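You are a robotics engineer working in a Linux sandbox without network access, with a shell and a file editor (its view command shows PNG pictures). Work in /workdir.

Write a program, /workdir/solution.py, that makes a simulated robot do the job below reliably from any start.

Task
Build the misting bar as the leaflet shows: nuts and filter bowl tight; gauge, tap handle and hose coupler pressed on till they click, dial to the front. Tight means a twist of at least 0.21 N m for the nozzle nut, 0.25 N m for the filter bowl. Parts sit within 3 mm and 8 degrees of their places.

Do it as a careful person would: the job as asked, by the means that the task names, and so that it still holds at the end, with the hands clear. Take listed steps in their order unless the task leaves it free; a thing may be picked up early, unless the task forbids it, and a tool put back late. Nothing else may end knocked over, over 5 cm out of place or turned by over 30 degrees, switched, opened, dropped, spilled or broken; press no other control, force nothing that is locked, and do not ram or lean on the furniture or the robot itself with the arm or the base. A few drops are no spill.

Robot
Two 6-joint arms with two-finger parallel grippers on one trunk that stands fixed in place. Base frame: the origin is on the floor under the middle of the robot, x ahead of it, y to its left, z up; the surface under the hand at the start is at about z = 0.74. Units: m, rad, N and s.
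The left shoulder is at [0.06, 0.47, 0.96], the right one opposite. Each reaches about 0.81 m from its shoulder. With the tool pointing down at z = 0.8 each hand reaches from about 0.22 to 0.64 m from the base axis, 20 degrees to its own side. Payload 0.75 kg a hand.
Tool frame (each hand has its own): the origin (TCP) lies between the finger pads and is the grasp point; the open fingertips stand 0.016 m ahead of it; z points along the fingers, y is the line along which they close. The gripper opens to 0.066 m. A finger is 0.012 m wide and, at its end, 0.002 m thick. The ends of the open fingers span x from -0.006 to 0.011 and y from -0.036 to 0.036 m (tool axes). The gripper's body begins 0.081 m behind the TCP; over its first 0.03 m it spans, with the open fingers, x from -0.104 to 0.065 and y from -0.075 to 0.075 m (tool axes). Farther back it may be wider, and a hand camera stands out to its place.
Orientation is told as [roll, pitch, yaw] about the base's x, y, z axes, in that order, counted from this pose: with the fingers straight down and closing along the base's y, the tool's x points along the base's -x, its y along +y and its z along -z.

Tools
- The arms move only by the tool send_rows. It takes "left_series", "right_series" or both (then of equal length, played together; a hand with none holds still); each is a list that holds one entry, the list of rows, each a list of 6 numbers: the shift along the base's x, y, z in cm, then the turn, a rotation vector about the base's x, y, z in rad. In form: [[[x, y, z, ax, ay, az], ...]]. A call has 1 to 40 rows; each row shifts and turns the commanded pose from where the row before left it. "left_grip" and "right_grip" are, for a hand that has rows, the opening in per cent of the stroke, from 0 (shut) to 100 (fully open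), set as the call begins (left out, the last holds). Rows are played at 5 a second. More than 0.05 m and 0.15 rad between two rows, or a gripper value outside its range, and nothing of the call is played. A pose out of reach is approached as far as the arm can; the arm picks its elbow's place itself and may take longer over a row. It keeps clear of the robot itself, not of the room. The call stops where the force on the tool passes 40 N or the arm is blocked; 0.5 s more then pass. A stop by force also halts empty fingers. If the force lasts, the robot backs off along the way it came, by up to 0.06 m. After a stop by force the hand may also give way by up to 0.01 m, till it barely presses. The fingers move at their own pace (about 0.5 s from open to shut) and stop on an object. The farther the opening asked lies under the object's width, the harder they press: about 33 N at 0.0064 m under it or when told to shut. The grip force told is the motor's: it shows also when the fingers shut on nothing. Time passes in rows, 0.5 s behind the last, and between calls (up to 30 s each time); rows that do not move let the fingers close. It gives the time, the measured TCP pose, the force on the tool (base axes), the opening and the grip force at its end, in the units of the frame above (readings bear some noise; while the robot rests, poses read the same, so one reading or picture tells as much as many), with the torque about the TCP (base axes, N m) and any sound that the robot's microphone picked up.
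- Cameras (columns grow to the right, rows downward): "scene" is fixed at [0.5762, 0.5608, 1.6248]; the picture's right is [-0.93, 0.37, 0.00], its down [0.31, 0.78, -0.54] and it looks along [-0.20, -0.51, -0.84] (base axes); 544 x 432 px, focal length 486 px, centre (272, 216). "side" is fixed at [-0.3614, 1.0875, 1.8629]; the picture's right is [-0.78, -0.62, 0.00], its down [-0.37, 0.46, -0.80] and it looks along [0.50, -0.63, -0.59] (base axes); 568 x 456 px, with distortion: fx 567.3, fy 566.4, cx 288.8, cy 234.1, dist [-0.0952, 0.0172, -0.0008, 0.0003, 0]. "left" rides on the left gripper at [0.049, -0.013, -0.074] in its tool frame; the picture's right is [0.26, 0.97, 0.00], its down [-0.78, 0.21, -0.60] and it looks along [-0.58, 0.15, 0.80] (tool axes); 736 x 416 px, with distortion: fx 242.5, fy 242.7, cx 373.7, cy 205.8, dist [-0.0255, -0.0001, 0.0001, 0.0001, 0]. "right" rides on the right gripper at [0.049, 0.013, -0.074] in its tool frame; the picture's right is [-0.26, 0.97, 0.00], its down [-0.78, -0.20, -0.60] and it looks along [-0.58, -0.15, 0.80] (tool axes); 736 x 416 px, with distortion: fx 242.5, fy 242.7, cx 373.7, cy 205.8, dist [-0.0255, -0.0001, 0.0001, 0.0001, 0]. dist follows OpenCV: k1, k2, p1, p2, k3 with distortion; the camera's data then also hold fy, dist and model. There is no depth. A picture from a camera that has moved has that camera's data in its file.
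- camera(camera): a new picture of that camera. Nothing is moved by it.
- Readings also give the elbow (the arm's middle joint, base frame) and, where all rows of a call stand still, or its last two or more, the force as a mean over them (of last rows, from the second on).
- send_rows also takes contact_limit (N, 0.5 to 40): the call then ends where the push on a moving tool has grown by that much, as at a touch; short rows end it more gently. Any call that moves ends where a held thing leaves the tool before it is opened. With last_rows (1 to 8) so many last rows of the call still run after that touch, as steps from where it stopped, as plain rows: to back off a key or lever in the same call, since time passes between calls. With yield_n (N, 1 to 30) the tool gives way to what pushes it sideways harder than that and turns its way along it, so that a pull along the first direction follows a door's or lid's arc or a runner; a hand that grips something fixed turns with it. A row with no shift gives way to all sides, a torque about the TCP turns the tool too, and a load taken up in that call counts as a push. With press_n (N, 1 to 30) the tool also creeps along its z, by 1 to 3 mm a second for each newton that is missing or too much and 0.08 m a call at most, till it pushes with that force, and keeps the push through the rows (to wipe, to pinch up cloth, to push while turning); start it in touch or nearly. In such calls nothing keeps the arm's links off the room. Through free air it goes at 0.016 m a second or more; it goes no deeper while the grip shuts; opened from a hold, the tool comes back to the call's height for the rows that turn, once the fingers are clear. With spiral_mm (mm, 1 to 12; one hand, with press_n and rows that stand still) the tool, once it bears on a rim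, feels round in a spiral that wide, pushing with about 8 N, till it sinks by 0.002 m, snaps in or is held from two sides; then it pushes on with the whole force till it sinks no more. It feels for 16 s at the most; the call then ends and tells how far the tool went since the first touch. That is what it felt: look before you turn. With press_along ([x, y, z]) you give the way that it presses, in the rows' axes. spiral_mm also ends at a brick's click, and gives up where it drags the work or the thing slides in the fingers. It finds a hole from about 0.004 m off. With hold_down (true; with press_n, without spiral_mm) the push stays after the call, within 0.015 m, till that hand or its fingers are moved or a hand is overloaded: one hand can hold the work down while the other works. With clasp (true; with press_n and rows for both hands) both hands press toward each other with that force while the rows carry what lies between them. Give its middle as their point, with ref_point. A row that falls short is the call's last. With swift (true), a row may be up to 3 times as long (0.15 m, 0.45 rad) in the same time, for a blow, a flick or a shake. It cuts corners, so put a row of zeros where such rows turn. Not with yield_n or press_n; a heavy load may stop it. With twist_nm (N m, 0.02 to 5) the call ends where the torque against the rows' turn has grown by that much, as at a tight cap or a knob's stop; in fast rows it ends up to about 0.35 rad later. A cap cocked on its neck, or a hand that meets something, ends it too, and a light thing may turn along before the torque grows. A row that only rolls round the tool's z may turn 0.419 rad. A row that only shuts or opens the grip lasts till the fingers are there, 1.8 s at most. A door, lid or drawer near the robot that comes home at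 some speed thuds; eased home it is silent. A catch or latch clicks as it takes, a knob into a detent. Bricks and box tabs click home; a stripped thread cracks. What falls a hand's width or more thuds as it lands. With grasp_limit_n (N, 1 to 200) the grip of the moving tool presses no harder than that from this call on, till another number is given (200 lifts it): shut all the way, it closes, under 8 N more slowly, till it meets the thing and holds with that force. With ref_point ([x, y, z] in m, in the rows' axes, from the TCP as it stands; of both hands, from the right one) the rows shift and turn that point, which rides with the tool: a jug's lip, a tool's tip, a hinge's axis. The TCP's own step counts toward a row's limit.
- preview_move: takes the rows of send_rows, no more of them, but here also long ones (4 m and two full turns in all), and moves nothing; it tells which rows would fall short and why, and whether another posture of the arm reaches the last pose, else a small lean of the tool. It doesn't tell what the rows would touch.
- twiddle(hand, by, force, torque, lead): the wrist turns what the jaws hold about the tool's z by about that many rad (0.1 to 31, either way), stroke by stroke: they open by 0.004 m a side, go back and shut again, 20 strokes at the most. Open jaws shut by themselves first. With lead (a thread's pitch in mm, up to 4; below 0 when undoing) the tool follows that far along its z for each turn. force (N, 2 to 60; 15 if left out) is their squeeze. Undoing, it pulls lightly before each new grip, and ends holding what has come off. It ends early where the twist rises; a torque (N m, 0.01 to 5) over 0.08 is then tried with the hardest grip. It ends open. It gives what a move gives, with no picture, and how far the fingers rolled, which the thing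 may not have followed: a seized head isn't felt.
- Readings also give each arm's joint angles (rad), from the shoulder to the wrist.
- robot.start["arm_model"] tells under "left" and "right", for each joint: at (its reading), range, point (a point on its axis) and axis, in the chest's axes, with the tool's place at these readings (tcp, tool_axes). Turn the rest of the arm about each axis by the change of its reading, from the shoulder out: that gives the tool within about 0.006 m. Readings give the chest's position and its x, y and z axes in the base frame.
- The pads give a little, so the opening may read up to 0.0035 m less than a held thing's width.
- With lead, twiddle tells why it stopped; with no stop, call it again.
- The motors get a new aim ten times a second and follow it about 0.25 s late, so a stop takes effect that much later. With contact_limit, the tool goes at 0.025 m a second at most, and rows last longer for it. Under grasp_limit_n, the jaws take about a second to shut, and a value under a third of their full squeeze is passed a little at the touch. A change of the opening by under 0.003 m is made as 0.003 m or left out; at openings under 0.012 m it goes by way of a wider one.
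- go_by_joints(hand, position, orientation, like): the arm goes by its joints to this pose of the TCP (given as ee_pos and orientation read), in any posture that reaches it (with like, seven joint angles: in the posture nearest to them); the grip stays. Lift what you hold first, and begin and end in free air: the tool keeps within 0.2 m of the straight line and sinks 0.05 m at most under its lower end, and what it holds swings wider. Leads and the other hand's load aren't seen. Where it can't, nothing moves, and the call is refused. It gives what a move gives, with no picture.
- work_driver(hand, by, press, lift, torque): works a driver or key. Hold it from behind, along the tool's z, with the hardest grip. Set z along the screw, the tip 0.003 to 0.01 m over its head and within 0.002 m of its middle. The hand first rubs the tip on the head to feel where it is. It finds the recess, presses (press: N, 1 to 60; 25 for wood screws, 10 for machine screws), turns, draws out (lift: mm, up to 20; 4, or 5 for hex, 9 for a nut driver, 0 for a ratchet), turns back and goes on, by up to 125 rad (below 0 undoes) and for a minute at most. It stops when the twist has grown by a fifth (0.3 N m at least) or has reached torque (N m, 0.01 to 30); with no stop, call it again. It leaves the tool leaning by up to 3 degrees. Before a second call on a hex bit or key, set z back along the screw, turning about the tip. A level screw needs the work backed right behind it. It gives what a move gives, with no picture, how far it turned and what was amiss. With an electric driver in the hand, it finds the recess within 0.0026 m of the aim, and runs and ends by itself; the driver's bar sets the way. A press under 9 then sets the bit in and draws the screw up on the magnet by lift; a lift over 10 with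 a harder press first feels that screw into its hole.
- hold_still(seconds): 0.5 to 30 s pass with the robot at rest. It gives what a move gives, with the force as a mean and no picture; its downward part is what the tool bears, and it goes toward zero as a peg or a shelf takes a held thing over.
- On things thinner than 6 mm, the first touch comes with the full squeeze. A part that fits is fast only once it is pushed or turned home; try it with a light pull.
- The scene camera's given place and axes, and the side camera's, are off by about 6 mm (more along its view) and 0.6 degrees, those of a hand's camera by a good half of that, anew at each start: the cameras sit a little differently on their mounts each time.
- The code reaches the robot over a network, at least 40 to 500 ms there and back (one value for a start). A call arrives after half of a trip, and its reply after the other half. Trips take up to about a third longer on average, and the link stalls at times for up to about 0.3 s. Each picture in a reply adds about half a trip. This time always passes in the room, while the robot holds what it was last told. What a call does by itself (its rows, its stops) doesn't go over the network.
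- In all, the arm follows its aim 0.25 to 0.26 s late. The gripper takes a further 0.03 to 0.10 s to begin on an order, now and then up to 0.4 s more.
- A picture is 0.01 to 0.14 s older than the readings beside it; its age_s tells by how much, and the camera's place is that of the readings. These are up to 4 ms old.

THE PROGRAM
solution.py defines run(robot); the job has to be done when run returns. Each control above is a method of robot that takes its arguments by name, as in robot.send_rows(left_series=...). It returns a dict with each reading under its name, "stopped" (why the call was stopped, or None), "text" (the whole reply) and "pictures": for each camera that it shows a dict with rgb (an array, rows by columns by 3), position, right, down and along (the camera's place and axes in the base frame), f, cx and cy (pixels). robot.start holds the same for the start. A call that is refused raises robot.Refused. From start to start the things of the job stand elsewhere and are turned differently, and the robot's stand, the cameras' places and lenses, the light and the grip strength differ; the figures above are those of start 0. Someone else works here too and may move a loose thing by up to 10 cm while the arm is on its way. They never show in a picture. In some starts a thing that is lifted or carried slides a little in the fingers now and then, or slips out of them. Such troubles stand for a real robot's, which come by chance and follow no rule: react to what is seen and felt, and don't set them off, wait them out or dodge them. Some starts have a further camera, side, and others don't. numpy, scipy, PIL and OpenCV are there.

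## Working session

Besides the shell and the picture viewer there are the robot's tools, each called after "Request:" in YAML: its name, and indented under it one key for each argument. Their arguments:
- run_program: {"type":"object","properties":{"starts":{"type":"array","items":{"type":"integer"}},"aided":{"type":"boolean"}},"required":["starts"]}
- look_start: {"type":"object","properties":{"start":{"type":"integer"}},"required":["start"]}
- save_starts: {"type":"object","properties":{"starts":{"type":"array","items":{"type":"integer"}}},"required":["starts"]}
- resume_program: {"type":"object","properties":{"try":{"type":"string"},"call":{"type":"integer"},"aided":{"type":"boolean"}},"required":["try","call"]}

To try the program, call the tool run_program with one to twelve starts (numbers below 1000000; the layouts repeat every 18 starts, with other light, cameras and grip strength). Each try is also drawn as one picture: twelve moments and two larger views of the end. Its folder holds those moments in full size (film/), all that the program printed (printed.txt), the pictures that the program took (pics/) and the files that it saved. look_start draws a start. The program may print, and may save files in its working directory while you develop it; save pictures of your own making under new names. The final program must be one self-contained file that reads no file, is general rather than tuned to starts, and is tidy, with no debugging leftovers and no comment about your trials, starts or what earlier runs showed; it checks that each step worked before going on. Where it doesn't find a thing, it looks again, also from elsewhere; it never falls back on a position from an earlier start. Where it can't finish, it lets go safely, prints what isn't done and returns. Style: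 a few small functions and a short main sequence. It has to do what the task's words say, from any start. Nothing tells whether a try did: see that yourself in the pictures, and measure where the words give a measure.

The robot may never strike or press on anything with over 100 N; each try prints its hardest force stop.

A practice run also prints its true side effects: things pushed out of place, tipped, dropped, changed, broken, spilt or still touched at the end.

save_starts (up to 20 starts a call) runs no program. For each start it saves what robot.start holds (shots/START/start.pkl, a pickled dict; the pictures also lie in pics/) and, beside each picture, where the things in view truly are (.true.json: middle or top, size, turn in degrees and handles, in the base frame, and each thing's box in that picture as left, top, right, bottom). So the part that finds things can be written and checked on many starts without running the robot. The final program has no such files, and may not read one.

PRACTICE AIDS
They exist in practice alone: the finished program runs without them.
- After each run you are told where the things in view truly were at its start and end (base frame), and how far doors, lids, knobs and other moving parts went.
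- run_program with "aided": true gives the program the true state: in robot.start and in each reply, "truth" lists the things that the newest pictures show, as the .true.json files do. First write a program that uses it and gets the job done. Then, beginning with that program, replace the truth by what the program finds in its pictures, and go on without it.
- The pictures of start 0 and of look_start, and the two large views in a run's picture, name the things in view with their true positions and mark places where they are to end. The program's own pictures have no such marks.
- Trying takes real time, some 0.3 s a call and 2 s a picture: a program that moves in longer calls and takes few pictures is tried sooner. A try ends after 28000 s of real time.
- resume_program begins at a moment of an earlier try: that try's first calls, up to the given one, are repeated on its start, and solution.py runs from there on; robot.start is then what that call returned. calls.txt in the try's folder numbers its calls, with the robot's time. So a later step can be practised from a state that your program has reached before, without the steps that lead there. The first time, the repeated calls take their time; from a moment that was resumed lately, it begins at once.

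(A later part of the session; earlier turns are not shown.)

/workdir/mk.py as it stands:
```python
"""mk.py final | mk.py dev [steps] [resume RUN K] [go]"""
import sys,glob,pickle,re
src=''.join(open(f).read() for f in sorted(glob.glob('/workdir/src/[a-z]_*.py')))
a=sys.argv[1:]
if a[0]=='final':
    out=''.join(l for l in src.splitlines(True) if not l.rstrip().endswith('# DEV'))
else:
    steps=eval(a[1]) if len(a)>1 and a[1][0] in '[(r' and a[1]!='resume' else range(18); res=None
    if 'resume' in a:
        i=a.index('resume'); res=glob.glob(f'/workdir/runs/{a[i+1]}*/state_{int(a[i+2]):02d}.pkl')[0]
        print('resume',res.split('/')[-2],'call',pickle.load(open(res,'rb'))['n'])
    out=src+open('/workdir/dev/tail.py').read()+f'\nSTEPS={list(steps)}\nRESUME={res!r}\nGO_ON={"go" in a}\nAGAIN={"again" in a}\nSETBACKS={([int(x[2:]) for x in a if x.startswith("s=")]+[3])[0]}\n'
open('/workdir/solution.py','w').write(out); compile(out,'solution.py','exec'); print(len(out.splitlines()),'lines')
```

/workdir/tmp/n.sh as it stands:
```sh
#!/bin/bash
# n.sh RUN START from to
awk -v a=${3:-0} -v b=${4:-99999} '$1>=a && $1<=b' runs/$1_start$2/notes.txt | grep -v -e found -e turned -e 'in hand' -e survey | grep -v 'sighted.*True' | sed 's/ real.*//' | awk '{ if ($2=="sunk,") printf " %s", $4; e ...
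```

```bash
cd /workdir; tmp/n.sh 031 81 | head -120; ls runs | tail -15
```

```text
22 bands ['orange nozzle', 'blue nozzle', 'orange nozzle', 'blue nozzle'] cpu 60
22 tip strainer direct left cost 0.0 lean 0 w [18.9] [-65.8 368.1 0.0] tilt 0 dir -136 yaw -15 -> [0.0 211.8 42.0] tilt 0 dir 0 yaw -30 [0.4]
45 tip strainer direct left cost 0.2 lean 12 w [18.9] [-43.8 416.2 0.0] tilt 0 dir -127 yaw -15 -> [0.1 154.1 42.0] tilt 0 dir 35 yaw -30 [-0.6]
69 tip strainer direct left cost 0.3 lean 12 w [18.9] [-76.9 240.9 0.0] tilt 0 dir 156 yaw -30 -> [0.4 96.1 42.0] tilt 0 dir 73 yaw -45 [-0.6]
93 tip strainer direct left cost 1.3 lean 24 w [18.9] [-142.9 364.0 0.0] tilt 0 dir 58 yaw -15 -> [-0.0 38.0 42.0] tilt 0 dir 65 yaw 105 [-0.3]
118 orange nozzle direct left cost 0.0 lean 0 w [12.9] [-176.1 320.0 0.0] tilt 0 dir -144 yaw -30 -> [-0.1 211.7 62.6] tilt 0 dir 61 yaw -30
120 SETBACK the orange nozzle is not where it was seen
127    sighted 0.00 0.0 [-0.0 -0.0 -0.0 0.8 -0.4 -0.0] z [62.1]
127 orange nozzle direct left cost 0.7 lean 24 w [12.9] [-168.2 392.3 2.2] tilt 44 dir -117 yaw -117 -> [-0.6 211.8 62.6] tilt 0 dir 61 yaw -30 [4.3] [6.0] [5.8] [6.7] [5.6] [5.3] [6.5] [6.2] [5.4] [6.8] [5.5]
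226 SETBACK the orange nozzle does not go in
242    sighted 0.00 0.0 [-0.0 -0.0 -0.6 1.1 -1.7 0.0] z [61.5]
242 orange nozzle direct left cost 1.1 lean 34 w [12.9] [-68.5 326.7 1.8] tilt 41 dir -88 yaw -88 -> [-0.1 212.4 62.6] tilt 0 dir -16 yaw -15 [0.9]
260 blue nozzle direct left cost 0.2 lean 12 w [12.9] [-119.9 243.8 0.0] tilt 0 dir -52 yaw -60 -> [0.8 154.2 62.6] tilt 0 dir 8 yaw -30 [1.1]
291 orange nozzle detour left cost 5.2 lean 77 w [12.9] [-180.3 399.5 11.2] tilt 102 dir -63 yaw -63 -> [-166.6 144.5 2.0] tilt 43 dir 40 yaw 40 [0.8]
314 SETBACK the orange nozzle did not stay as it was set down
321    sighted 0.00 0.0 [0.0 -0.0 0.6 0.8 0.5 0.0] z [62.7]
321 orange nozzle direct left cost 5.9 lean 64 w [12.9] [-170.6 131.5 11.7] tilt 105 dir 60 yaw -120 -> [-0.1 95.6 62.6] tilt 0 dir 20 yaw -165 [1.3]
345 blue nozzle direct left cost 1.1 lean 24 w [12.9] [-155.1 434.1 0.0] tilt 0 dir -70 yaw 90 -> [0.7 37.9 62.6] tilt 0 dir 35 yaw -45 [0.8]
366 nozzle nut direct left cost 0.0 lean 0 w [31.0] [-183.9 244.9 0.0] tilt 0 dir 149 yaw -45 -> [0.2 211.9 55.5] tilt 0 dir 41 yaw -30 [0.1]
393 screw left lean 0 yaws 1.47 -3.35
443 nozzle nut direct left cost 0.1 lean 12 w [31.0] [86.0 434.5 0.0] tilt 0 dir -56 yaw -0 -> [-1.3 153.9 55.5] tilt 0 dir 49 yaw -45 [0.5]
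473 screw left lean 0 yaws 1.36 -3.46
521 nozzle nut direct left cost 0.2 lean 12 w [31.0] [-108.0 425.2 0.0] tilt 0 dir -58 yaw 15 -> [-1.8 95.8 55.5] tilt 0 dir 50 yaw -45 [0.8]
549 screw left lean 12 yaws 0.52 -1.99
631 nozzle nut direct left cost 0.5 lean 24 w [31.0] [102.8 355.4 0.0] tilt 0 dir -57 yaw -15 -> [-2.2 39.2 55.5] tilt 0 dir 47 yaw -45 [0.4]
658 screw left lean 24 yaws -0.00 -1.68
769 sealing ring direct right cost 0.2 lean 12 w [4.0] [-29.9 -300.0 9.5] tilt 0 dir 4 yaw 1 -> [-1.7 -33.5 64.3] tilt 0 dir 121 yaw 16 [0.5]
811 filter screen direct right cost 0.4 lean 12 w [25.0] [47.6 -483.8 -7.5] tilt 0 dir -5 yaw -1 -> [-2.3 -33.0 46.8] tilt 0 dir 135 yaw 46 [12.4] [1.6]
842 filter bowl direct right cost 0.5 lean 12 w [46.2] [-202.5 -240.4 0.0] tilt 0 dir 23 yaw 45 -> [-1.2 -33.3 57.5] tilt 0 dir 151 yaw 45 [-0.5]
874 screw right lean 12 yaws 1.78 -0.31
962 gauge detour right cost 8.4 lean 50 w [41.4] [-66.1 -363.8 11.9] tilt 90 dir -91 yaw 89 -> [-29.9 -385.2 3.7] tilt 0 dir 0 yaw -60 [-0.0]
987 gauge direct right cost 1.1 lean 24 w [41.4] [-28.9 -385.2 3.9] tilt 1 dir 147 yaw -60 -> [-0.8 -102.9 44.0] tilt 0 dir -95 yaw 0 [-0.2]
1024 tap handle detour right cost 9.4 lean 90 w [43.3] [-128.9 -253.2 7.5] tilt 95 dir -3 yaw -3 -> [-162.0 -161.6 8.4] tilt 98 dir 80 yaw 80 [0.4]
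1043 tap handle detour right cost 6.2 lean 64 w [43.3] [-162.3 -161.8 8.5] tilt 98 dir 80 yaw 80 -> [-161.4 -147.5 1.5] tilt 14 dir -60 yaw -60 [0.6]
1063 tap handle direct right cost 0.1 lean 0 w [9.5] [-161.0 -148.4 0.1] tilt 1 dir 109 yaw -61 -> [-2.8 -158.0 50.5] tilt 0 dir -108 yaw -0 [-0.8]
1097 hose coupler direct right cost 0.0 lean 0 w [28.0] [-114.9 -380.2 0.0] tilt 0 dir 48 yaw 15 -> [-0.4 -213.1 46.0] tilt 0 dir -107 yaw 45 [-0.9]
1137 END True
030_start67
030_start69
030_start70
031_start73
031_start74
031_start75
031_start77
031_start79
031_start81
031_start83
031_start84
031_start86
031_start87
031_start88
031_start89
```

```bash
cd /workdir; python mk.py final; wc -l solution.py; awk 'length>120' solution.py; grep -n "DEV\|log(" solution.py | head; python -c "import solution"
```

```text
1785 lines
1785 solution.py
1197:                    options.append((np.log(yaws[k] - yaws[first] + 0.01) - 1.2 * abs(lean) - 0.2 * arm.parked,
```

```bash
cd /workdir; sed -n 1,620p solution.py
```

```text
"""Builds the misting bar: finds each part with the hand cameras, fits it and checks it.

All places are in the bench frame: origin under the manifold's middle on the mat, axes as the base's.
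"""
from collections import Counter
from functools import partial
from itertools import product

import cv2
import numpy as np
from scipy.spatial.distance import cdist

MM = 1e-3
UP = np.array([0., 0., 1.])
SIDE = {'left': 1, 'right': -1}


# ---------------------------------------------------------------- poses

def rot(w):
    return cv2.Rodrigues(np.asarray(w, float))[0]


def rotvec(R):
    w = np.array([R[2, 1] - R[1, 2], R[0, 2] - R[2, 0], R[1, 0] - R[0, 1]]) / 2
    s, c = np.linalg.norm(w), (np.trace(R) - 1) / 2
    if s < 1e-3 and c < 0:
        return cv2.Rodrigues(np.array(R))[0].ravel()
    return w * np.arctan2(s, c) / max(s, 1e-12)


def rx(a):
    return rot([a, 0, 0])


def ry(a):
    return rot([0, a, 0])


def rz(a):
    return rot([0, 0, a])


def pose(R=np.eye(3), p=(0, 0, 0)):
    M = np.eye(4)
    M[:3, :3], M[:3, 3] = R, p
    return M


def inv(M):
    return pose(M[:3, :3].T, -M[:3, :3].T @ M[:3, 3])


def apply(M, X):
    return np.asarray(X) @ M[:3, :3].T + M[:3, 3]


def shifted(M, d):
    return pose(M[:3, :3], M[:3, 3] + d)


def twist(x, centre):
    """The shift x[:3] with the turn x[3:] about a centre."""
    R = rot(x[3:])
    return pose(R, centre + x[:3] - R @ centre)


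def offset(A, B):
    """The twist about B's origin that brings B to A."""
    return np.r_[A[:3, 3] - B[:3, 3], rotvec(A[:3, :3] @ B[:3, :3].T)]


def norm(v):
    return np.linalg.norm(v, axis=-1)


def unit(v):
    return v / np.maximum(norm(v), 1e-12)[..., None]


def angle(a, b):
    return np.arccos(np.clip(unit(a) @ unit(b), -1, 1))


def both_ways(angles):
    return np.r_[angles, -angles[1:]]


def joined(lists):
    return [item for items in lists for item in items]


# ---------------------------------------------------------------- arm kinematics (base frame)

DOWN = np.diag([-1., 1., -1.])
UPPER_ARM, FOREARM, HAND = np.array([0.06, 0, 0.3]), 0.3, 0.2
JOINT_LOW = np.array([-3., -1.7, 0.38, -2.9, 0.12, -2.95])
JOINT_HIGH = np.array([3., 1.2, 2.75, 2.9, 2.1, 2.95])


def shoulder(hand):
    return np.array([0.06, 0.47 * SIDE[hand], 0.96])


def forward(hand, q):
    """Tool pose, and a point on and the direction of each joint's axis."""
    A = rz(q[0])
    B = A @ ry(q[1])
    C = B @ ry(q[2])
    D = C @ rz(q[3])
    F = D @ ry(q[4])
    start = shoulder(hand)
    elbow = start + B @ UPPER_ARM
    wrist = elbow + C[:, 2] * FOREARM
    return (pose(F @ rz(q[5]), wrist + F[:, 2] * HAND), np.array([start, start, elbow, wrist, wrist, wrist]),
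            np.array([UP, A[:, 1], B[:, 1], C[:, 2], D[:, 1], F[:, 2]]))


def inverse(hand, M):
    """Joint angles for a tool pose; the arm is stretched toward a pose out of reach."""
    w = M[:3, 3] - M[:3, 2] * HAND - shoulder(hand)
    upper, crank = norm(UPPER_ARM), np.arctan2(UPPER_ARM[0], UPPER_ARM[2])
    bend = np.arccos(np.clip((w @ w - upper ** 2 - FOREARM ** 2) / (2 * upper * FOREARM), -1, 1))
    waist = np.arctan2(w[1], w[0])
    lift = (np.arctan2(norm(w[:2]), w[2]) - crank
            - np.arctan2(FOREARM * np.sin(bend), upper + FOREARM * np.cos(bend)))
    R = (rz(waist) @ ry(lift + bend + crank)).T @ M[:3, :3]
    return np.array([waist, lift, bend + crank, np.arctan2(R[1, 2], R[0, 2]),
                     np.arccos(np.clip(R[2, 2], -1, 1)), np.arctan2(R[2, 1], -R[2, 0])])


# ---------------------------------------------------------------- shapes

class Shape:
    """Convex solids, each (round, pose, half sizes, colour); a round one is a cone's frustum along its z."""

    def __init__(self, solids):
        self.solids = solids
        self.round, self.pose, self.size, self.rgb = (np.array(column) for column in zip(*solids))
        self.radius = np.where(self.round, np.hypot(self.size[:, :2].max(1), self.size[:, 2]), norm(self.size))

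    def at(self, M):
        return Shape([(rnd, M @ P, size, rgb) for rnd, P, size, rgb in self.solids])

    def lit(self, light):
        return Shape([(rnd, P, size, light * np.array(rgb)) for rnd, P, size, rgb in self.solids])

    def __add__(self, other):
        return Shape(self.solids + other.solids) if other else self

    def points(self, j, U):
        """Points of the solids j, given in coordinates that run from -1 to 1 across each."""
        z = self.size[j]
        r = (z[:, 0] + z[:, 1] + (z[:, 1] - z[:, 0]) * U[:, 2]) / 2
        P = U * np.where(self.round[j, None], np.c_[r, r, z[:, 2]], z)
        return np.einsum('kab,kb->ka', self.pose[j, :3, :3], P) + self.pose[j, :3, 3]

    def distance(self, X, within=0.03):
        """Least signed distance of the points X from the solids."""
        i, j = np.nonzero(cdist(X, self.pose[:, :3, 3]) < self.radius + within)
        p, z = np.einsum('kab,ka->kb', self.pose[j, :3, :3], X[i] - self.pose[j, :3, 3]), self.size[j]
        r = (z[:, 0] + z[:, 1] + (z[:, 1] - z[:, 0]) * np.clip(p[:, 2] / z[:, 2], -1, 1)) / 2
        d = np.abs(p) - z
        d[self.round[j], :2] = np.c_[norm(p[:, :2]) - r, 0 * r - 1][self.round[j]]
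        return (norm(np.maximum(d, 0)) + np.minimum(d.max(1), 0)).min(initial=within)

    def cast(self, eye, D):
        """Nearest solid (or -1), its distance and its normal along the unit rays D."""
        v = self.pose[:, :3, 3] - eye
        gap = norm(v) ** 2 - self.radius ** 2
        i, j = np.nonzero(D @ v.T >= np.where(gap > 0, np.sqrt(np.abs(gap)), -np.inf))
        R, z, rnd, k = self.pose[:, :3, :3], self.size[j], self.round[j], np.arange(len(i))
        p, d = np.einsum('jab,ja->jb', R, -v)[j], np.einsum('kab,ka->kb', R[j], D[i])
        d = np.where(np.abs(d) < 1e-9, 1e-9, d)
        enter, leave = (-np.sign(d) * z - p) / d, (np.sign(d) * z - p) / d
        face = np.where(rnd, 2, enter.argmax(1))
        t, n = enter[k, face], np.zeros_like(d)
        n[k, face] = -np.sign(d[k, face])
        taper = (z[:, 1] - z[:, 0]) / (2 * z[:, 2])
        r = (z[:, 0] + z[:, 1]) / 2 + taper * p[:, 2]
        a = d[:, 0] ** 2 + d[:, 1] ** 2 - (taper * d[:, 2]) ** 2
        b = p[:, 0] * d[:, 0] + p[:, 1] * d[:, 1] - taper * d[:, 2] * r
        c = p[:, 0] ** 2 + p[:, 1] ** 2 - r * r
        cap, root = (a * t + 2 * b) * t + c <= 0, (-b - np.sqrt(np.maximum(b * b - a * c, 0))) / a
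        wall = rnd & ~cap & (b * b > a * c) & (root >= t) & (root <= leave[:, 2])
        hit = np.where(rnd, cap | wall, t < leave.min(1))
        t = np.where(wall, root, t)
        n[wall] = unit(np.c_[unit((p + t[:, None] * d)[wall, :2]), -taper[wall]])
        k = k[hit & (t > 0)]
        k = k[np.argsort(-t[k])]
        who, far, N = np.full(len(D), -1), np.full(len(D), 9.), np.zeros((len(D), 3))
        who[i[k]], far[i[k]], N[i[k]] = j[k], t[k], np.einsum('kab,kb->ka', R[j[k]], n[k])
        return who, far, N

    def outline(self, eye, gap):
        """Points on the solids' edges and limbs as seen from eye: solid, coordinates, and those of a neighbour."""
        found = []
        for j, (rnd, M, z, _) in enumerate(self.solids):
            e = (eye - M[:3, 3]) @ M[:3, :3]
            step, flat = gap * max(norm(e) - self.radius[j] / 2, 0.1), z[2] < 0.2 * MM

            def ticks(half):
                n = max(1, int(2 * half / step))
                return ((np.arange(n) + .5) * 2 / n - 1)[:, None] + [0, 1e-3]

            if rnd:
                for side in (1,) if flat else (-1, 1):
                    a = ticks(max(np.pi * z[max(side, 0)], 4 * step)) * np.pi
                    found.append((j, np.dstack([np.cos(a), np.sin(a), 0 * a + side])))
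                c = (z[0] + z[1] + (z[1] - z[0]) * e[2] / z[2]) / 2 / max(norm(e[:2]), 1e-9)
                if abs(c) < 1 and z[2] > step / 4:
                    t = ticks(z[2])
                    for a in np.arctan2(e[1], e[0]) + np.arccos(c) * np.array([-1, 1]):
                        found.append((j, np.dstack([0 * t + np.cos(a), 0 * t + np.sin(a), t])))
                continue
            for k in range(2 if flat else 3):
                t, m, n = ticks(z[k]), (k + 1) % 3, (k + 2) % 3
                for a, b in (-1, -1), (-1, 1), (1, -1), (1, 1):
                    if (a * e[m] > z[m] or b * e[n] > z[n]) and not (flat and (b, a)[k] < 0):
                        found.append((j, np.roll(np.dstack([t, 0 * t + a, 0 * t + b]), k, 2)))
        U = np.concatenate([u for _, u in found])
        return np.concatenate([np.full(len(u), j) for j, u in found]), U[:, 0], U[:, 1]


def box(centre, size, rgb, yaw=0.):
    """A box, in millimetres."""
    return [(False, pose(rz(yaw), np.array(centre) * MM), np.array(size) * MM / 2, rgb)]


def turned(rgb, *profile, at=(0, 0, 0), axis=np.eye(3)):
    """A turned body from (height, diameter) pairs, in millimetres."""
    return [(True, pose(axis, (at + axis[:, 2] * (z0 + z1) / 2) * MM), np.array([d0, d1, z1 - z0]) * MM / 2, rgb)
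            for (z0, d0), (z1, d1) in zip(profile, profile[1:]) if z1 > z0]


def rounded(centre, size, radius, rgb):
    """A box whose edges along x are rounded, in millimetres."""
    inner = np.array(size) - [0, 2 * radius, 2 * radius]
    solids = box(centre, inner + [0, 2 * radius, 0], rgb) + box(centre, inner + [0, 0, 2 * radius], rgb)
    for corner in product([0], (-.5, .5), (-.5, .5)):
        solids += turned(rgb, (-size[0] / 2, 2 * radius), (size[0] / 2, 2 * radius),
                         at=centre + inner * corner, axis=ry(np.pi / 2))
    return solids


def disc(rgb, z, diameter, **place):
    return turned(rgb, (z, diameter), (z + 0.1, diameter), **place)


# ---------------------------------------------------------------- the bench and the hand (mm)

MAT, TABLE, STEEL, LABEL = (104, 135, 143), (125, 132, 134), (168, 171, 172), (80, 125, 75)
WHITE, GREY, MESH, HOLE = (203, 204, 204), (148, 156, 156), (105, 115, 118), (75, 78, 78)
BLACK, DARK, BRASS, GLASS = (52, 57, 59), (11, 12, 12), (160, 132, 52), (100, 121, 137)
ORANGE, BLUE, GREEN, LIME = (208, 115, 48), (52, 93, 195), (78, 162, 90), (110, 195, 62)
RED, YELLOW = (185, 67, 60), (202, 185, 60)
ALONG_Y, FACING_FRONT = rx(-np.pi / 2), ry(-np.pi / 2)
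OUTLET_Y = (211.8, 153.8, 95.8, 37.8)
FILTER_Y, GAUGE_Y, TAP_Y, SPIGOT_Y = -35., -104.9, -160.9, -214.8
TABLE_Z = -7.5


def manifold(bands):
    s = box((0, 0, 4), (79.1, 478.7, 8.1), (100, 130, 138)) + box((0, 0, 8.1), (79.1, 478.7, .1), STEEL)
    s += box((-28.6, 124.9, 8.2), (15.7, 149.6, .2), LABEL)
    s += turned(WHITE, (-215, 25), (228, 25), (228, 27.5), (236.5, 27.5), at=(0, 0, 25.8), axis=ALONG_Y)
    for y, band in zip(OUTLET_Y, bands):
        at = (0, y, 0)
        s += turned(WHITE, (26, 18), (39, 26.8), (46.3, 26.8), (46.3, 22.4), (59.4, 22.4), at=at)
        s += turned(band, (39.1, 27.4), (46.1, 27.4), at=at) + disc(HOLE, 59.4, 13.4, at=at)
    at = (0, FILTER_Y, 0)
    s += turned(BLACK, (12, 46.6), (40.8, 46.6), (40.8, 53.6), (46.6, 53.6), (46.6, 41.6), (59.2, 41.6), at=at)
    s += disc(DARK, 59.2, 26.6, at=at)
    at = (0, GAUGE_Y, 0)
    s += turned(WHITE, (25.8, 27.1), (39.8, 27.1), (39.8, 21), (54.6, 21), at=at) + disc(HOLE, 54.6, 9.8, at=at)
    s += turned(BRASS, (12, 31.9), (40.4, 31.9), (48.7, 17.2), at=(0, TAP_Y, 0))
    s += box((0, TAP_Y, 52.9), (4.8, 8.9, 8.4), GREY)
    s += turned(WHITE, (14, 29.1), (44.8, 29.1), at=(0, SPIGOT_Y, 0))
    s += turned(BRASS, (44.8, 14.2), (62.4, 14.2), at=(0, SPIGOT_Y, 0))
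    for y in 182.7, 66.7, -132.9:
        s += box((0, y, 23.1), (29.8, 8.6, 30.1), BLACK)
    return Shape(s)


def table():
    s = box((90, 0, TABLE_Z - 10), (700, 1300, 20), TABLE) + box((-49.8, 0, -3.8), (340, 879.8, 7.4), MAT)
    for y, width, top, hole in (285, 30.3, 22, 13), (342, 26.4, 10, 8.4):
        s += box((-35, y, top / 2), (220.7, width, top), WHITE)
        for x in -125, -65, -5, 55:
            s += disc(HOLE, top, hole, at=(x, y, 0))
    for x in -46, -14:
        s += box((x, -300, 4.7), (6, 64, 9.5), WHITE)
    s += box((-29.9, -385.2, 8.1), (30.1, 30.1, 16.2), WHITE) + disc(HOLE, 16.2, 9.5, at=(-29.9, -385.2, 0))
    return Shape(s)


FIXTURES = table()
MOUNT = {'left': pose(rot([-0.5445, -0.4191, 1.263]), [0.0487, -0.0127, -0.074]),
         'right': pose(rot([-0.4489, -0.5835, 1.7597]), [0.0485, 0.0133, -0.0748])}
STROKE = 0.066
PINCH = np.array([3.2, 0, 12]) * MM
FINGER_EDGES = np.array([[(-1.3, -0.1, 15.85), (-25.2, 6.6, -49.6)], [(-1.3, -0.1, 15.85), (7.3, 0, 16)],
                         [(8.4, 2, 16), (19.6, 26.3, -39.6)]])
FINGER_WEDGE = np.array([(-1.3, 0, 16), (8.4, 0, 16), (8.4, 2, 16), (-1.3, 2, 16),
                         (-25.2, 6.6, -50), (19.6, 5.6, -39.6), (19.6, 26.3, -39.6), (-21.5, 26.3, -39.6)])
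FINGER_BASE = np.array([(x, y, z) for y in (6.5, 26.5) for x, z in (
    (19, -38), (28, -45), (31, -53), (29, -62), (23, -68), (23, -85), (-28, -85), (-28, -56), (-25, -49))])


def both_fingers(points, opening):
    """Points of one finger (mm, y from its tip's face) for each of the two, in the tool frame."""
    return [(points * MM + [0, opening / 2, 0]) * [1, side, 1] for side in (-1, 1)]


def skin(corners, n):
    """Points on the edges and inside of a block given by two faces of four corners each."""
    a, b, c = (t[..., None] for t in np.meshgrid(*[np.linspace(0, 1, k) for k in n], indexing='ij'))
    low, high = ((1 - b) * ((1 - a) * f[0] + a * f[1]) + b * ((1 - a) * f[3] + a * f[2])
                 for f in (corners[:4], corners[4:]))
    return ((1 - c) * low + c * high).reshape(-1, 3)


def block(x0, x1, y0, y1, z0, z1, n):
    return skin(np.array([(x, y, z) for z in (z0, z1) for x, y in ((x0, y0), (x1, y0), (x1, y1), (x0, y1))]), n)


FINGER_TIP = skin(FINGER_WEDGE, (4, 2, 15))
FINGER_ROOT = block(-28, 30, 6.5, 27, -48, -78, (4, 2, 3))
PALM = np.r_[block(-104, 65, -75, 75, -81, -140, (9, 8, 2)), block(35, 72, -38, 38, -62, -81, (3, 5, 1)),
             block(-45, 45, -45, 45, -185, -240, (2, 2, 2))] * MM
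BEHIND = Shape(box((250, 190, 55), (190, 300, 125), GREY)
               + [(False, pose(ry(0.42), (0.275, -0.19, 0.135)), np.array([0.04, 0.255, 0.175]), GREY)])


# ---------------------------------------------------------------- the parts (mm, z up as fitted, origin at the foot)

LEANS = np.radians([0, 12, 24, 34, 42, 50, 57, 64, 77, 90, 103, 120, 140])


def pinching(point, lean, yaw=0.):
    """The tool's pose when it pinches a point, leaning about the closing line."""
    R = rz(yaw) @ ry(-lean) @ DOWN
    return pose(R, point - R @ PINCH)


class Grasp:
    """A way to hold a part: the tool's pose on it, the width between the fingers, how far they open, and a price."""

    def __init__(self, G, width, room, price):
        self.G, self.width, self.opening, self.price = G, width * MM, min((width + room) * MM, STROKE), price


def pinches(point, width, turn=np.eye(3), leans=both_ways(LEANS), price=0.):
    """The grasps across a width at a point of a part: at all leans, and for tight spots shallower and narrower."""
    return [Grasp(pose(turn, np.array(point) * MM) @ pinching(np.zeros(3), lean) @ pose(p=-UP * shallow * MM),
                  width, room, price + extra)
            for lean in leans for shallow, room, extra in ((0, 15, 0), (2.5, 10, 0.8), (4.5, 7, 3))]


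def endwise(length):
    """The grasps across the two ends of a lying part."""
    return pinches((0, 0, length / 2), length, rx(np.pi / 2), [0], 1)


class Kind:
    """A kind of part: its shape, the colour that it is found by, the tilts at which it rests and its grasps."""

    def __init__(self, name, solids, colour, tilts, grasps, symmetry=0):
        self.name, self.shape, self.colour, self.grasps = name, Shape(solids), colour, grasps
        self.symmetry, self.wobble = symmetry, 0.012
        self.spins = np.array([pose(rz(2 * np.pi * k / (symmetry or 24))) for k in range(symmetry or 24)])
        self.hull = np.concatenate([self.shape.points(*self.shape.outline(eye, 0.01)[:2])
                                    for eye in np.array([[.2, .2, .2], [-.2, -.2, -.2]])])
        self.height = self.hull[:, 2].max()
        self.middle = UP * self.height / 2
        self.extent = norm(self.hull - self.middle).max()
        self.key_height = min(self.height / 2, 15 * MM)
        self.rests, self.stands, self.holders = self.tilted(tilts), self.tilted(tilts), []

    def tilted(self, tilts):
        """The part's turns at these tilts and all headings, each with its middle's height over the ground."""
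        turns = [rz(yaw) @ ry(tilt) for tilt in np.radians(tilts)
                 for yaw in (np.arange(18) * np.pi / 9 if self.symmetry or abs(np.sin(tilt)) > 0.1 else [0])]
        return [(R, -((self.hull - self.middle) @ R[2]).min()) for R in turns]

    def turn_between(self, A, B):
        """The angle between two poses, leaving out turns that the part's symmetry hides."""
        if not self.symmetry:
            return angle(A[:3, 2], B[:3, 2])
        return min(norm(offset(spun, B)[3:]) for spun in A @ self.spins)

    def levelled(self, M):
        """The same pose of a round part with its y axis level."""
        return M if self.symmetry else M @ pose(rz(np.arctan2(M[2, 1], M[2, 0]) * (abs(M[2, 2]) < 0.99)))


def nozzle(name, rgb):
    body = turned(rgb, (0, 5.6), (1, 7.7), (6.1, 7.7), (6.1, 18.9), (9, 18.9), (9, 12.9), (21.4, 12.9), (25.1, 8.9))
    return Kind(name, body + disc(WHITE, 25.1, 5), rgb, (0, 43, 103), pinches((0, 0, 17.5), 12.9) + endwise(25.1))


STRAINER = Kind('tip strainer',
                turned(MESH, (0, 9.7), (1.6, 11.9), (19.5, 11.9)) + turned(GREEN, (19.5, 18.9), (28.3, 18.9))
                + disc((27, 58, 30), 28.3, 9.2),
                GREEN, (0, 50, 80, 180), pinches((0, 0, 24.5), 18.9) + endwise(28.3))
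NOZZLES = {ORANGE: nozzle('orange nozzle', ORANGE), BLUE: nozzle('blue nozzle', BLUE)}
NUT = Kind('nozzle nut',
           turned(BLACK, (0, 31.5), (18.6, 31.5), (18.6, 30.3), (23.6, 30.3), (25.3, 27.5)) + disc(DARK, 25.3, 14.2),
           BLACK, (0, 90), pinches((0, 0, 12), 31) + endwise(25.3))
RING = Kind('sealing ring',
            joined(turned(RED, (-4, 5.4), (4, 5.4), at=rz(a) @ [23.65, 0, 2.3], axis=rz(a) @ ALONG_Y)
                   for a in np.arange(20) * np.pi / 10),
            RED, (0, 12, 30),
            joined(pinches((0, y, z), 4, price=z - 4)[::3] for y in (-23.5, 23.5) for z in (4, 5.3, 6.6)))
SCREEN = Kind('filter screen',
              turned(YELLOW, (0, 25.5), (5.6, 25.5)) + turned(MESH, (5.6, 23.5), (47.6, 23.5))
              + turned(YELLOW, (47.6, 25.5), (53.2, 25.5))
              + disc((45, 45, 30), 53.2, 17.5) + disc((45, 45, 30), -0.1, 17.5),
              YELLOW, (0, 90), pinches((0, 0, 42), 25) + endwise(53.2))
BOWL = Kind('filter bowl',
            turned(BLACK, (0, 53.9), (11.4, 53.9)) + turned(GLASS, (11.4, 46.2), (53, 46.2), (56, 43.6)),
            BLACK, (0, 90), pinches((0, 0, 40), 46.2))
GAUGE = Kind('gauge',
             turned(BRASS, (0, 8.1), (12.5, 8.1), (12.5, 14.9), (22, 14.9))
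             + turned(BLACK, (-10.5, 41.4), (10.7, 41.4), at=(0, 0, 42.5), axis=FACING_FRONT)
             + disc(WHITE, 10.7, 38.1, at=(0, 0, 42.5), axis=FACING_FRONT),
             BLACK, (0, 90, -90),
             joined(pinches((0, 0, 42.5), 41.4, rz(yaw), [lean], 2 * (-1.2 < lean < 0.3))
                    for yaw in (0, np.pi) for lean in both_ways(LEANS))
             + joined(pinches((0, 0, 42.5), 41.4, rx(a), [np.pi / 2, -np.pi / 2], 1) for a in (-.9, -.45, .45, .9)),
             symmetry=1)
HANDLE = Kind('tap handle',
              box((0, 0, 6), (12.8, 18, 12), RED) + rounded((0, 0, 17.9), (10.2, 43.6, 11.8), 2.6, RED),
              RED, (0, 98),
              pinches((0, 0, 18), 9.5, rz(np.pi / 2))
              + joined(pinches((x, 0, 17.8), 43.3, price=1)[::3] for x in (-3, 0, 3)),
              symmetry=2)
COUPLER = Kind('hose coupler',
               turned(LIME, (0, 28.5), (23, 28.5)) + turned(GREY, (23, 28.2), (30, 23.4), (30, 11.7), (49, 11.7)),
               LIME, (0, 90), pinches((0, 0, 15), 28) + endwise(49))
RING.rests.append((np.eye(3), 12 * MM))
RING.stands = RING.tilted([0])
HANDLE.stands += HANDLE.tilted([14])
GAUGE.stands, GAUGE.wobble = GAUGE.tilted([90, -90]), 0.06
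GAUGE.holders = [pose(rz(yaw), np.array([-29.9, -385.2, 3.7]) * MM) for yaw in np.arange(12) * np.pi / 6]


# ---------------------------------------------------------------- vision

OPPONENT = np.array([[.2, .2, .2], [.8, -.8, 0], [.4, .4, -.8]], np.float32)


def is_mat(rgb):
    r, g, b = np.moveaxis(rgb, -1, 0)
    return (g > 1.12 * r) & (b > 1.1 * r) & (np.abs(b - g) < 0.22 * g) & (g > 45) & (g < 2 * r)


def shade(shape, who, normals):
    return np.where(who[:, None] < 0, GREY, shape.rgb[who] * (0.67 + 0.33 * np.maximum(normals[:, 2:], -0.3)))


class View:
    """A picture, white-balanced on the mat, with its camera's pose."""

    def __init__(self, picture, C):
        self.lens = {key: value for key, value in picture.items() if key != 'rgb'}
        self.C = C
        rgb = cv2.GaussianBlur(np.asarray(picture['rgb'], np.float32), (0, 0), 0.7)
        mat = rgb[::3, ::3][is_mat(rgb[::3, ::3])]
        gain = MAT / np.median(mat, 0) if len(mat) > 300 else np.ones(3)
        self.rgb = rgb * gain.astype(np.float32) if gain.max() < 1.8 else rgb
        self.free = np.ones(rgb.shape[:2], np.uint8)

    def distort(self, xy):
        k1, k2, p1, p2 = self.lens.get('dist', np.zeros(4))[:4]
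        x, y = xy[..., 0], xy[..., 1]
        r2 = x * x + y * y
        g = 1 + r2 * (k1 + r2 * k2)
        return np.stack([x * g + 2 * p1 * x * y + p2 * (r2 + 2 * x * x),
                         y * g + p1 * (r2 + 2 * y * y) + 2 * p2 * x * y], -1)

    def scale(self):
        return np.array([self.lens['f'], self.lens.get('fy', self.lens['f'])]), (self.lens['cx'], self.lens['cy'])

    def pixels(self, X, C=None):
        Y, (f, centre) = apply(inv(self.C if C is None else C), X), self.scale()
        uv = self.distort(Y[..., :2] / np.maximum(Y[..., 2:], 0.35 * norm(Y)[..., None])) * f + centre
        return np.where(Y[..., 2:] > 0.35 * norm(Y)[..., None], uv, -999.)

    def rays(self, uv):
        f, centre = self.scale()
        xy = seen = (uv - centre) / f
        for _ in range(6):
            xy = xy + seen - self.distort(xy)
        return unit(np.c_[xy, np.ones(len(xy))]) @ self.C[:3, :3].T

    @staticmethod
    def sample(image, uv):
        flat = uv.reshape(-1, 2).astype(np.float32)
        grid = np.pad(flat, ((0, 1024 - len(flat) % 1024), (0, 0))).reshape(-1, 1024, 2)
        out = cv2.remap(image, grid[..., 0], grid[..., 1], cv2.INTER_LINEAR)
        return out.reshape(-1, *image.shape[2:])[:len(flat)].reshape(uv.shape[:-1] + image.shape[2:])

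    def shows(self, uv):
        return self.sample(self.free, uv) > 0

    def hide_fingers(self, mount, opening):
        """Takes the hand's own fingers out of the picture's usable part."""
        f, centre = self.scale()
        for corners in both_fingers(FINGER_WEDGE, opening) + both_fingers(FINGER_BASE, opening):
            chords = corners[:, None, None] + np.linspace(0, 1, 12)[:, None] * (corners - corners[:, None])[:, :, None]
            Y = apply(inv(mount), chords.reshape(-1, 3))
            xy = (Y[:, :2] / Y[:, 2:])[Y[:, 2] > 0.3 * norm(Y)]
            hull = cv2.convexHull(xy.astype(np.float32))[:, 0]
            ring = hull[:, None] + np.linspace(0, 1, 8)[:, None] * (np.roll(hull, -1, 0) - hull)[:, None]
            cv2.fillPoly(self.free, [np.round(self.distort(ring.reshape(-1, 2)) * f + centre).astype(np.int32)], 0)
        self.free = cv2.erode(self.free, np.ones((3, 3), np.uint8))

    def normals(self, X, neighbours):
        return unit(self.pixels(neighbours) - self.pixels(X))[:, ::-1] * [1, -1]

    def edges(self, shape, others=None, gap=0.025):
        """The shape's visible edge points, their normals in the picture and the colour step due across them."""
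        eye, scene = self.C[:3, 3], shape + others
        j, U, beside = shape.outline(eye, gap)
        keep = self.shows(self.pixels(shape.points(j, U)))
        j, U, X, beside = j[keep], U[keep], shape.points(j, U)[keep], shape.points(j, beside)[keep]
        uv, n = self.pixels(X), self.normals(X, beside)
        who, far, N = scene.cast(eye, self.rays(np.r_[uv - 0.8 * n, uv + 0.8 * n]))
        before, after = (shade(scene, who, N) @ OPPONENT.T).reshape(2, -1, 3)
        who, far, step = who.reshape(2, -1), far.reshape(2, -1) - norm(X - eye), after - before
        keep = ((who == j) & (np.abs(far) < 8 * MM)).any(0) & ((far > -2 * MM) | (who == j)).all(0) & (norm(step) > 12)
        keep &= (who >= 0).all(0) | (shape.radius[j] < 0.1)
        return X[keep], n[keep], step[keep]

    def search(self, X, n, step, span):
        """For each edge point, how far along n the colour step most like the one due lies, and a weight."""
        t = np.arange(-span - 2, span + 3)
        uv, along_edge = self.pixels(X)[:, None] + t[:, None] * n[:, None], n[:, None, ::-1] * [1, -1]
        profile = sum(self.sample(self.rgb, uv + k * along_edge) for k in (-1, 0, 1)) @ OPPONENT.T / 3
        change, free = profile[:, 2:] - profile[:, :-2], self.shows(uv)
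        size, like = norm(change), np.einsum('ktc,kc->kt', change, unit(step))
        merit = np.minimum(like ** 2 / (size + 1e-6) / norm(step)[:, None] * 2, 1) * (like > 0.6 * size)
        merit = (merit * (free[:, 2:] & free[:, :-2]))[:, 1:-1]
        merit *= (size[:, 1:-1] >= size[:, 2:]) & (size[:, 1:-1] >= size[:, :-2])
        best, k = (merit * np.exp(-0.5 * (t[2:-2] / span) ** 2)).argmax(1), np.arange(len(X))
        left, peak, right = size[k, best], size[k, best + 1], size[k, best + 2]
        fraction = np.clip(0.5 * (left - right) / np.minimum(left - 2 * peak + right, -1e-6), -.5, .5)
        return t[best + 2] + fraction, np.where((merit[k, best] > 0.2) & (peak > 4), np.minimum(peak / 15, 1), 0)

    def slopes(self, X, n, centre):
        """How the points move along n in the picture under a twist about the centre."""
        uv = self.pixels(X)
        g = np.stack([((self.pixels(X + 1e-5 * e) - uv) * n).sum(1) / 1e-5 for e in np.eye(3)], 1)
        return np.c_[g, np.cross(X - centre, g)]


def align(views, edges_of, centre, prior, spans):
    """The twist about the centre that lays model edges on those in the views.

    edges_of(view, motion) gives the edges of the moved model; prior is the twist's information matrix.
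    Returns the motion, the information that the pictures gave, and the share and number of edge points met."""
    motion, known = np.eye(4), []
    for k, span in enumerate(spans):
        if k % 2 == 0:
            known = [(apply(inv(motion), X), n, step) for X, n, step in (edges_of(v, motion) for v in views)]
        pivot, rows = apply(motion, centre), []
        for view, (X, n, step) in zip(views, known):
            X = apply(motion, X)
            rows.append(np.c_[view.slopes(X, n, pivot), np.transpose(view.search(X, n, step, span))])
        J, d, w = np.split(np.concatenate(rows), [6, 7], 1)
        d, w, x = d[:, 0], w[:, 0], np.zeros(6)
        moved = np.r_[pivot - centre, rotvec(motion[:3, :3])]
        for width in span / np.array([2, 3, 4, 5]):
            weight = w / (1 + ((d - J @ x) / width) ** 2) ** 2 / (2 * width) ** 2
            information = J.T @ (J * weight[:, None])
            x = np.linalg.solve(information + prior, J.T @ (weight * d) - prior @ moved)
        motion = twist(x, pivot) @ motion
    met = ((w > 0) & (np.abs(d - J @ x) < 1)).sum()
    return motion, information, met / max(len(d), 1), met


def spread(shift, turn):
    """The information matrix of a pose known to within these deviations."""
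    return np.diag(1 / np.r_[np.broadcast_to(shift, 3), np.broadcast_to(turn, 3)] ** 2)


SLIDING = spread([4 * MM, 4 * MM, 1e-5], [1e-5, 1e-5, 0.02])


def rough_slides(view, edges, centre):
    """Of many slides over the mat, the few that lay these edges best on those in the view."""
    (X, n, step), gap, fits = edges, 18 * norm(view.C[:3, 3] - centre) / view.lens['f'], []
    for i, k, turn in product(range(-4, 5), range(-4, 5), (-0.12, 0, 0.12)):
        start = twist(np.array([i * gap, k * gap, 0, 0, 0, turn]), centre)
        motion, _, _, met = align([view], lambda _, m: (apply(m @ start, X), n, step), apply(start, centre),
                                  SLIDING / 9, (14, 9, 5, 3))
        fits.append((met, motion @ start))
    return [motion for _, motion in sorted(fits, key=lambda fit: -fit[0])[:8]]


def finger_edges(view, M, opening):
    """Edge points of the fingers of a tool at M, their outward normals in the picture and the colour step due."""
    found = []
    for lines, side in zip(both_fingers(FINGER_EDGES, opening), (-1, 1)):
        middle = apply(M, [3 * MM, side * (opening / 2 + 3 * MM), -15 * MM])
        for (a, b), t in zip(apply(M, lines), ((.05, .8, 14), (.25, .75, 4), (.06, .7, 14))):
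            X = a + np.linspace(*t)[:, None] * (b - a)
            n = view.normals(X, X + 1e-3 * (b - a))
            found.append(np.c_[X, n * np.sign(((view.pixels(X) - view.pixels(middle)) * n).sum(1))[:, None]])
    X, n = np.split(np.concatenate(found), [3], 1)
    return X, n, np.tile([45., -20, -5], (len(X), 1))


def find_mount(views, opening, nominal):
    """The hand camera's pose in the tool frame, from the fingers' edges in its views."""
    fits = []
    for d in np.r_[np.zeros((1, 3)), np.array(list(product((-5, 5), (-4, 4), (-6, 6)))) * MM]:
        for view in views:
            view.C = shifted(nominal, d)
```

```bash
cd /workdir; ls runs/031_start81 | head -30; ls runs/031_start81 | wc -l; ls runs/031_start81/v0*.jpg | tr '\n' ' ' | cut -c1-2500
```

```text
calls.txt
film
film.png
notes.txt
p0003.png
p0005.png
p0007.png
p0009.png
p0011.png
p0014.png
p0016.png
p0018.png
p0020.png
p0022.png
p0024.png
p0026.png
p0034.png
p0045.png
p0047.png
p0049.png
p0057.png
p0069.png
p0071.png
p0073.png
p0080.png
p0093.png
p0095.png
p0097.png
p0104.png
p0118.png
324
runs/031_start81/v0024.jpg runs/031_start81/v0026.jpg runs/031_start81/v0034.jpg runs/031_start81/v0045.jpg runs/031_start81/v0047.jpg runs/031_start81/v0049.jpg runs/031_start81/v0057.jpg runs/031_start81/v0069.jpg runs/031_start81/v0071.jpg runs/031_start81/v0073.jpg runs/031_start81/v0080.jpg runs/031_start81/v0093.jpg runs/031_start81/v0095.jpg runs/031_start81/v0097.jpg runs/031_start81/v0104.jpg runs/031_start81/v0118.jpg runs/031_start81/v0120.jpg runs/031_start81/v0127.jpg runs/031_start81/v0129.jpg runs/031_start81/v0131.jpg runs/031_start81/v0138.jpg runs/031_start81/v0146.jpg runs/031_start81/v0149.jpg runs/031_start81/v0157.jpg runs/031_start81/v0164.jpg runs/031_start81/v0171.jpg runs/031_start81/v0177.jpg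 runs/031_start81/v0187.jpg runs/031_start81/v0195.jpg runs/031_start81/v0204.jpg runs/031_start81/v0213.jpg runs/031_start81/v0221.jpg runs/031_start81/v0242.jpg runs/031_start81/v0244.jpg runs/031_start81/v0246.jpg runs/031_start81/v0253.jpg runs/031_start81/v0260.jpg runs/031_start81/v0262.jpg runs/031_start81/v0264.jpg runs/031_start81/v0271.jpg runs/031_start81/v0279.jpg runs/031_start81/v0293.jpg runs/031_start81/v0295.jpg runs/031_start81/v0302.jpg runs/031_start81/v0306.jpg runs/031_start81/v0314.jpg runs/031_start81/v0321.jpg runs/031_start81/v0324.jpg runs/031_start81/v0327.jpg runs/031_start81/v0335.jpg runs/031_start81/v0345.jpg runs/031_start81/v0348.jpg runs/031_start81/v0350.jpg runs/031_start81/v0357.jpg runs/031_start81/v0366.jpg runs/031_start81/v0368.jpg runs/031_start81/v0370.jpg runs/031_start81/v0377.jpg runs/031_start81/v0393.jpg runs/031_start81/v0443.jpg runs/031_start81/v0445.jpg runs/031_start81/v0447.jpg runs/031_start81/v0454.jpg runs/031_start81/v0473.jpg runs/031_start81/v0521.jpg runs/031_start81/v0523.jpg runs/031_start81/v0525.jpg runs/031_start81/v0533.jpg runs/031_start81/v0549.jpg runs/031_start81/v0631.jpg runs/031_start81/v0633.jpg runs/031_start81/v0635.jpg runs/031_start81/v0642.jpg runs/031_start81/v0658.jpg runs/031_start81/v0769.jpg runs/031_start81/v0772.jpg runs/031_start81/v0774.jpg runs/031_start81/v0782.jpg runs/031_start81/v0788.jpg runs/031_start81/v0811.jpg runs/031_start81/v0814.jpg runs/031_start81/v0816.jpg runs/031_start81/v0823.jpg runs/031_start81/v0829.jpg runs/031_start81/v0842.jpg runs/031_start81/v0844.jpg runs/031_start81/v0847.jpg runs/031_start81/v0854.jpg runs/031_start81/v0874.jpg runs/031_start81/v0962.jpg runs/031_start81/v0965.jpg runs/031_start81/v0968.jpg runs/031_start81
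```

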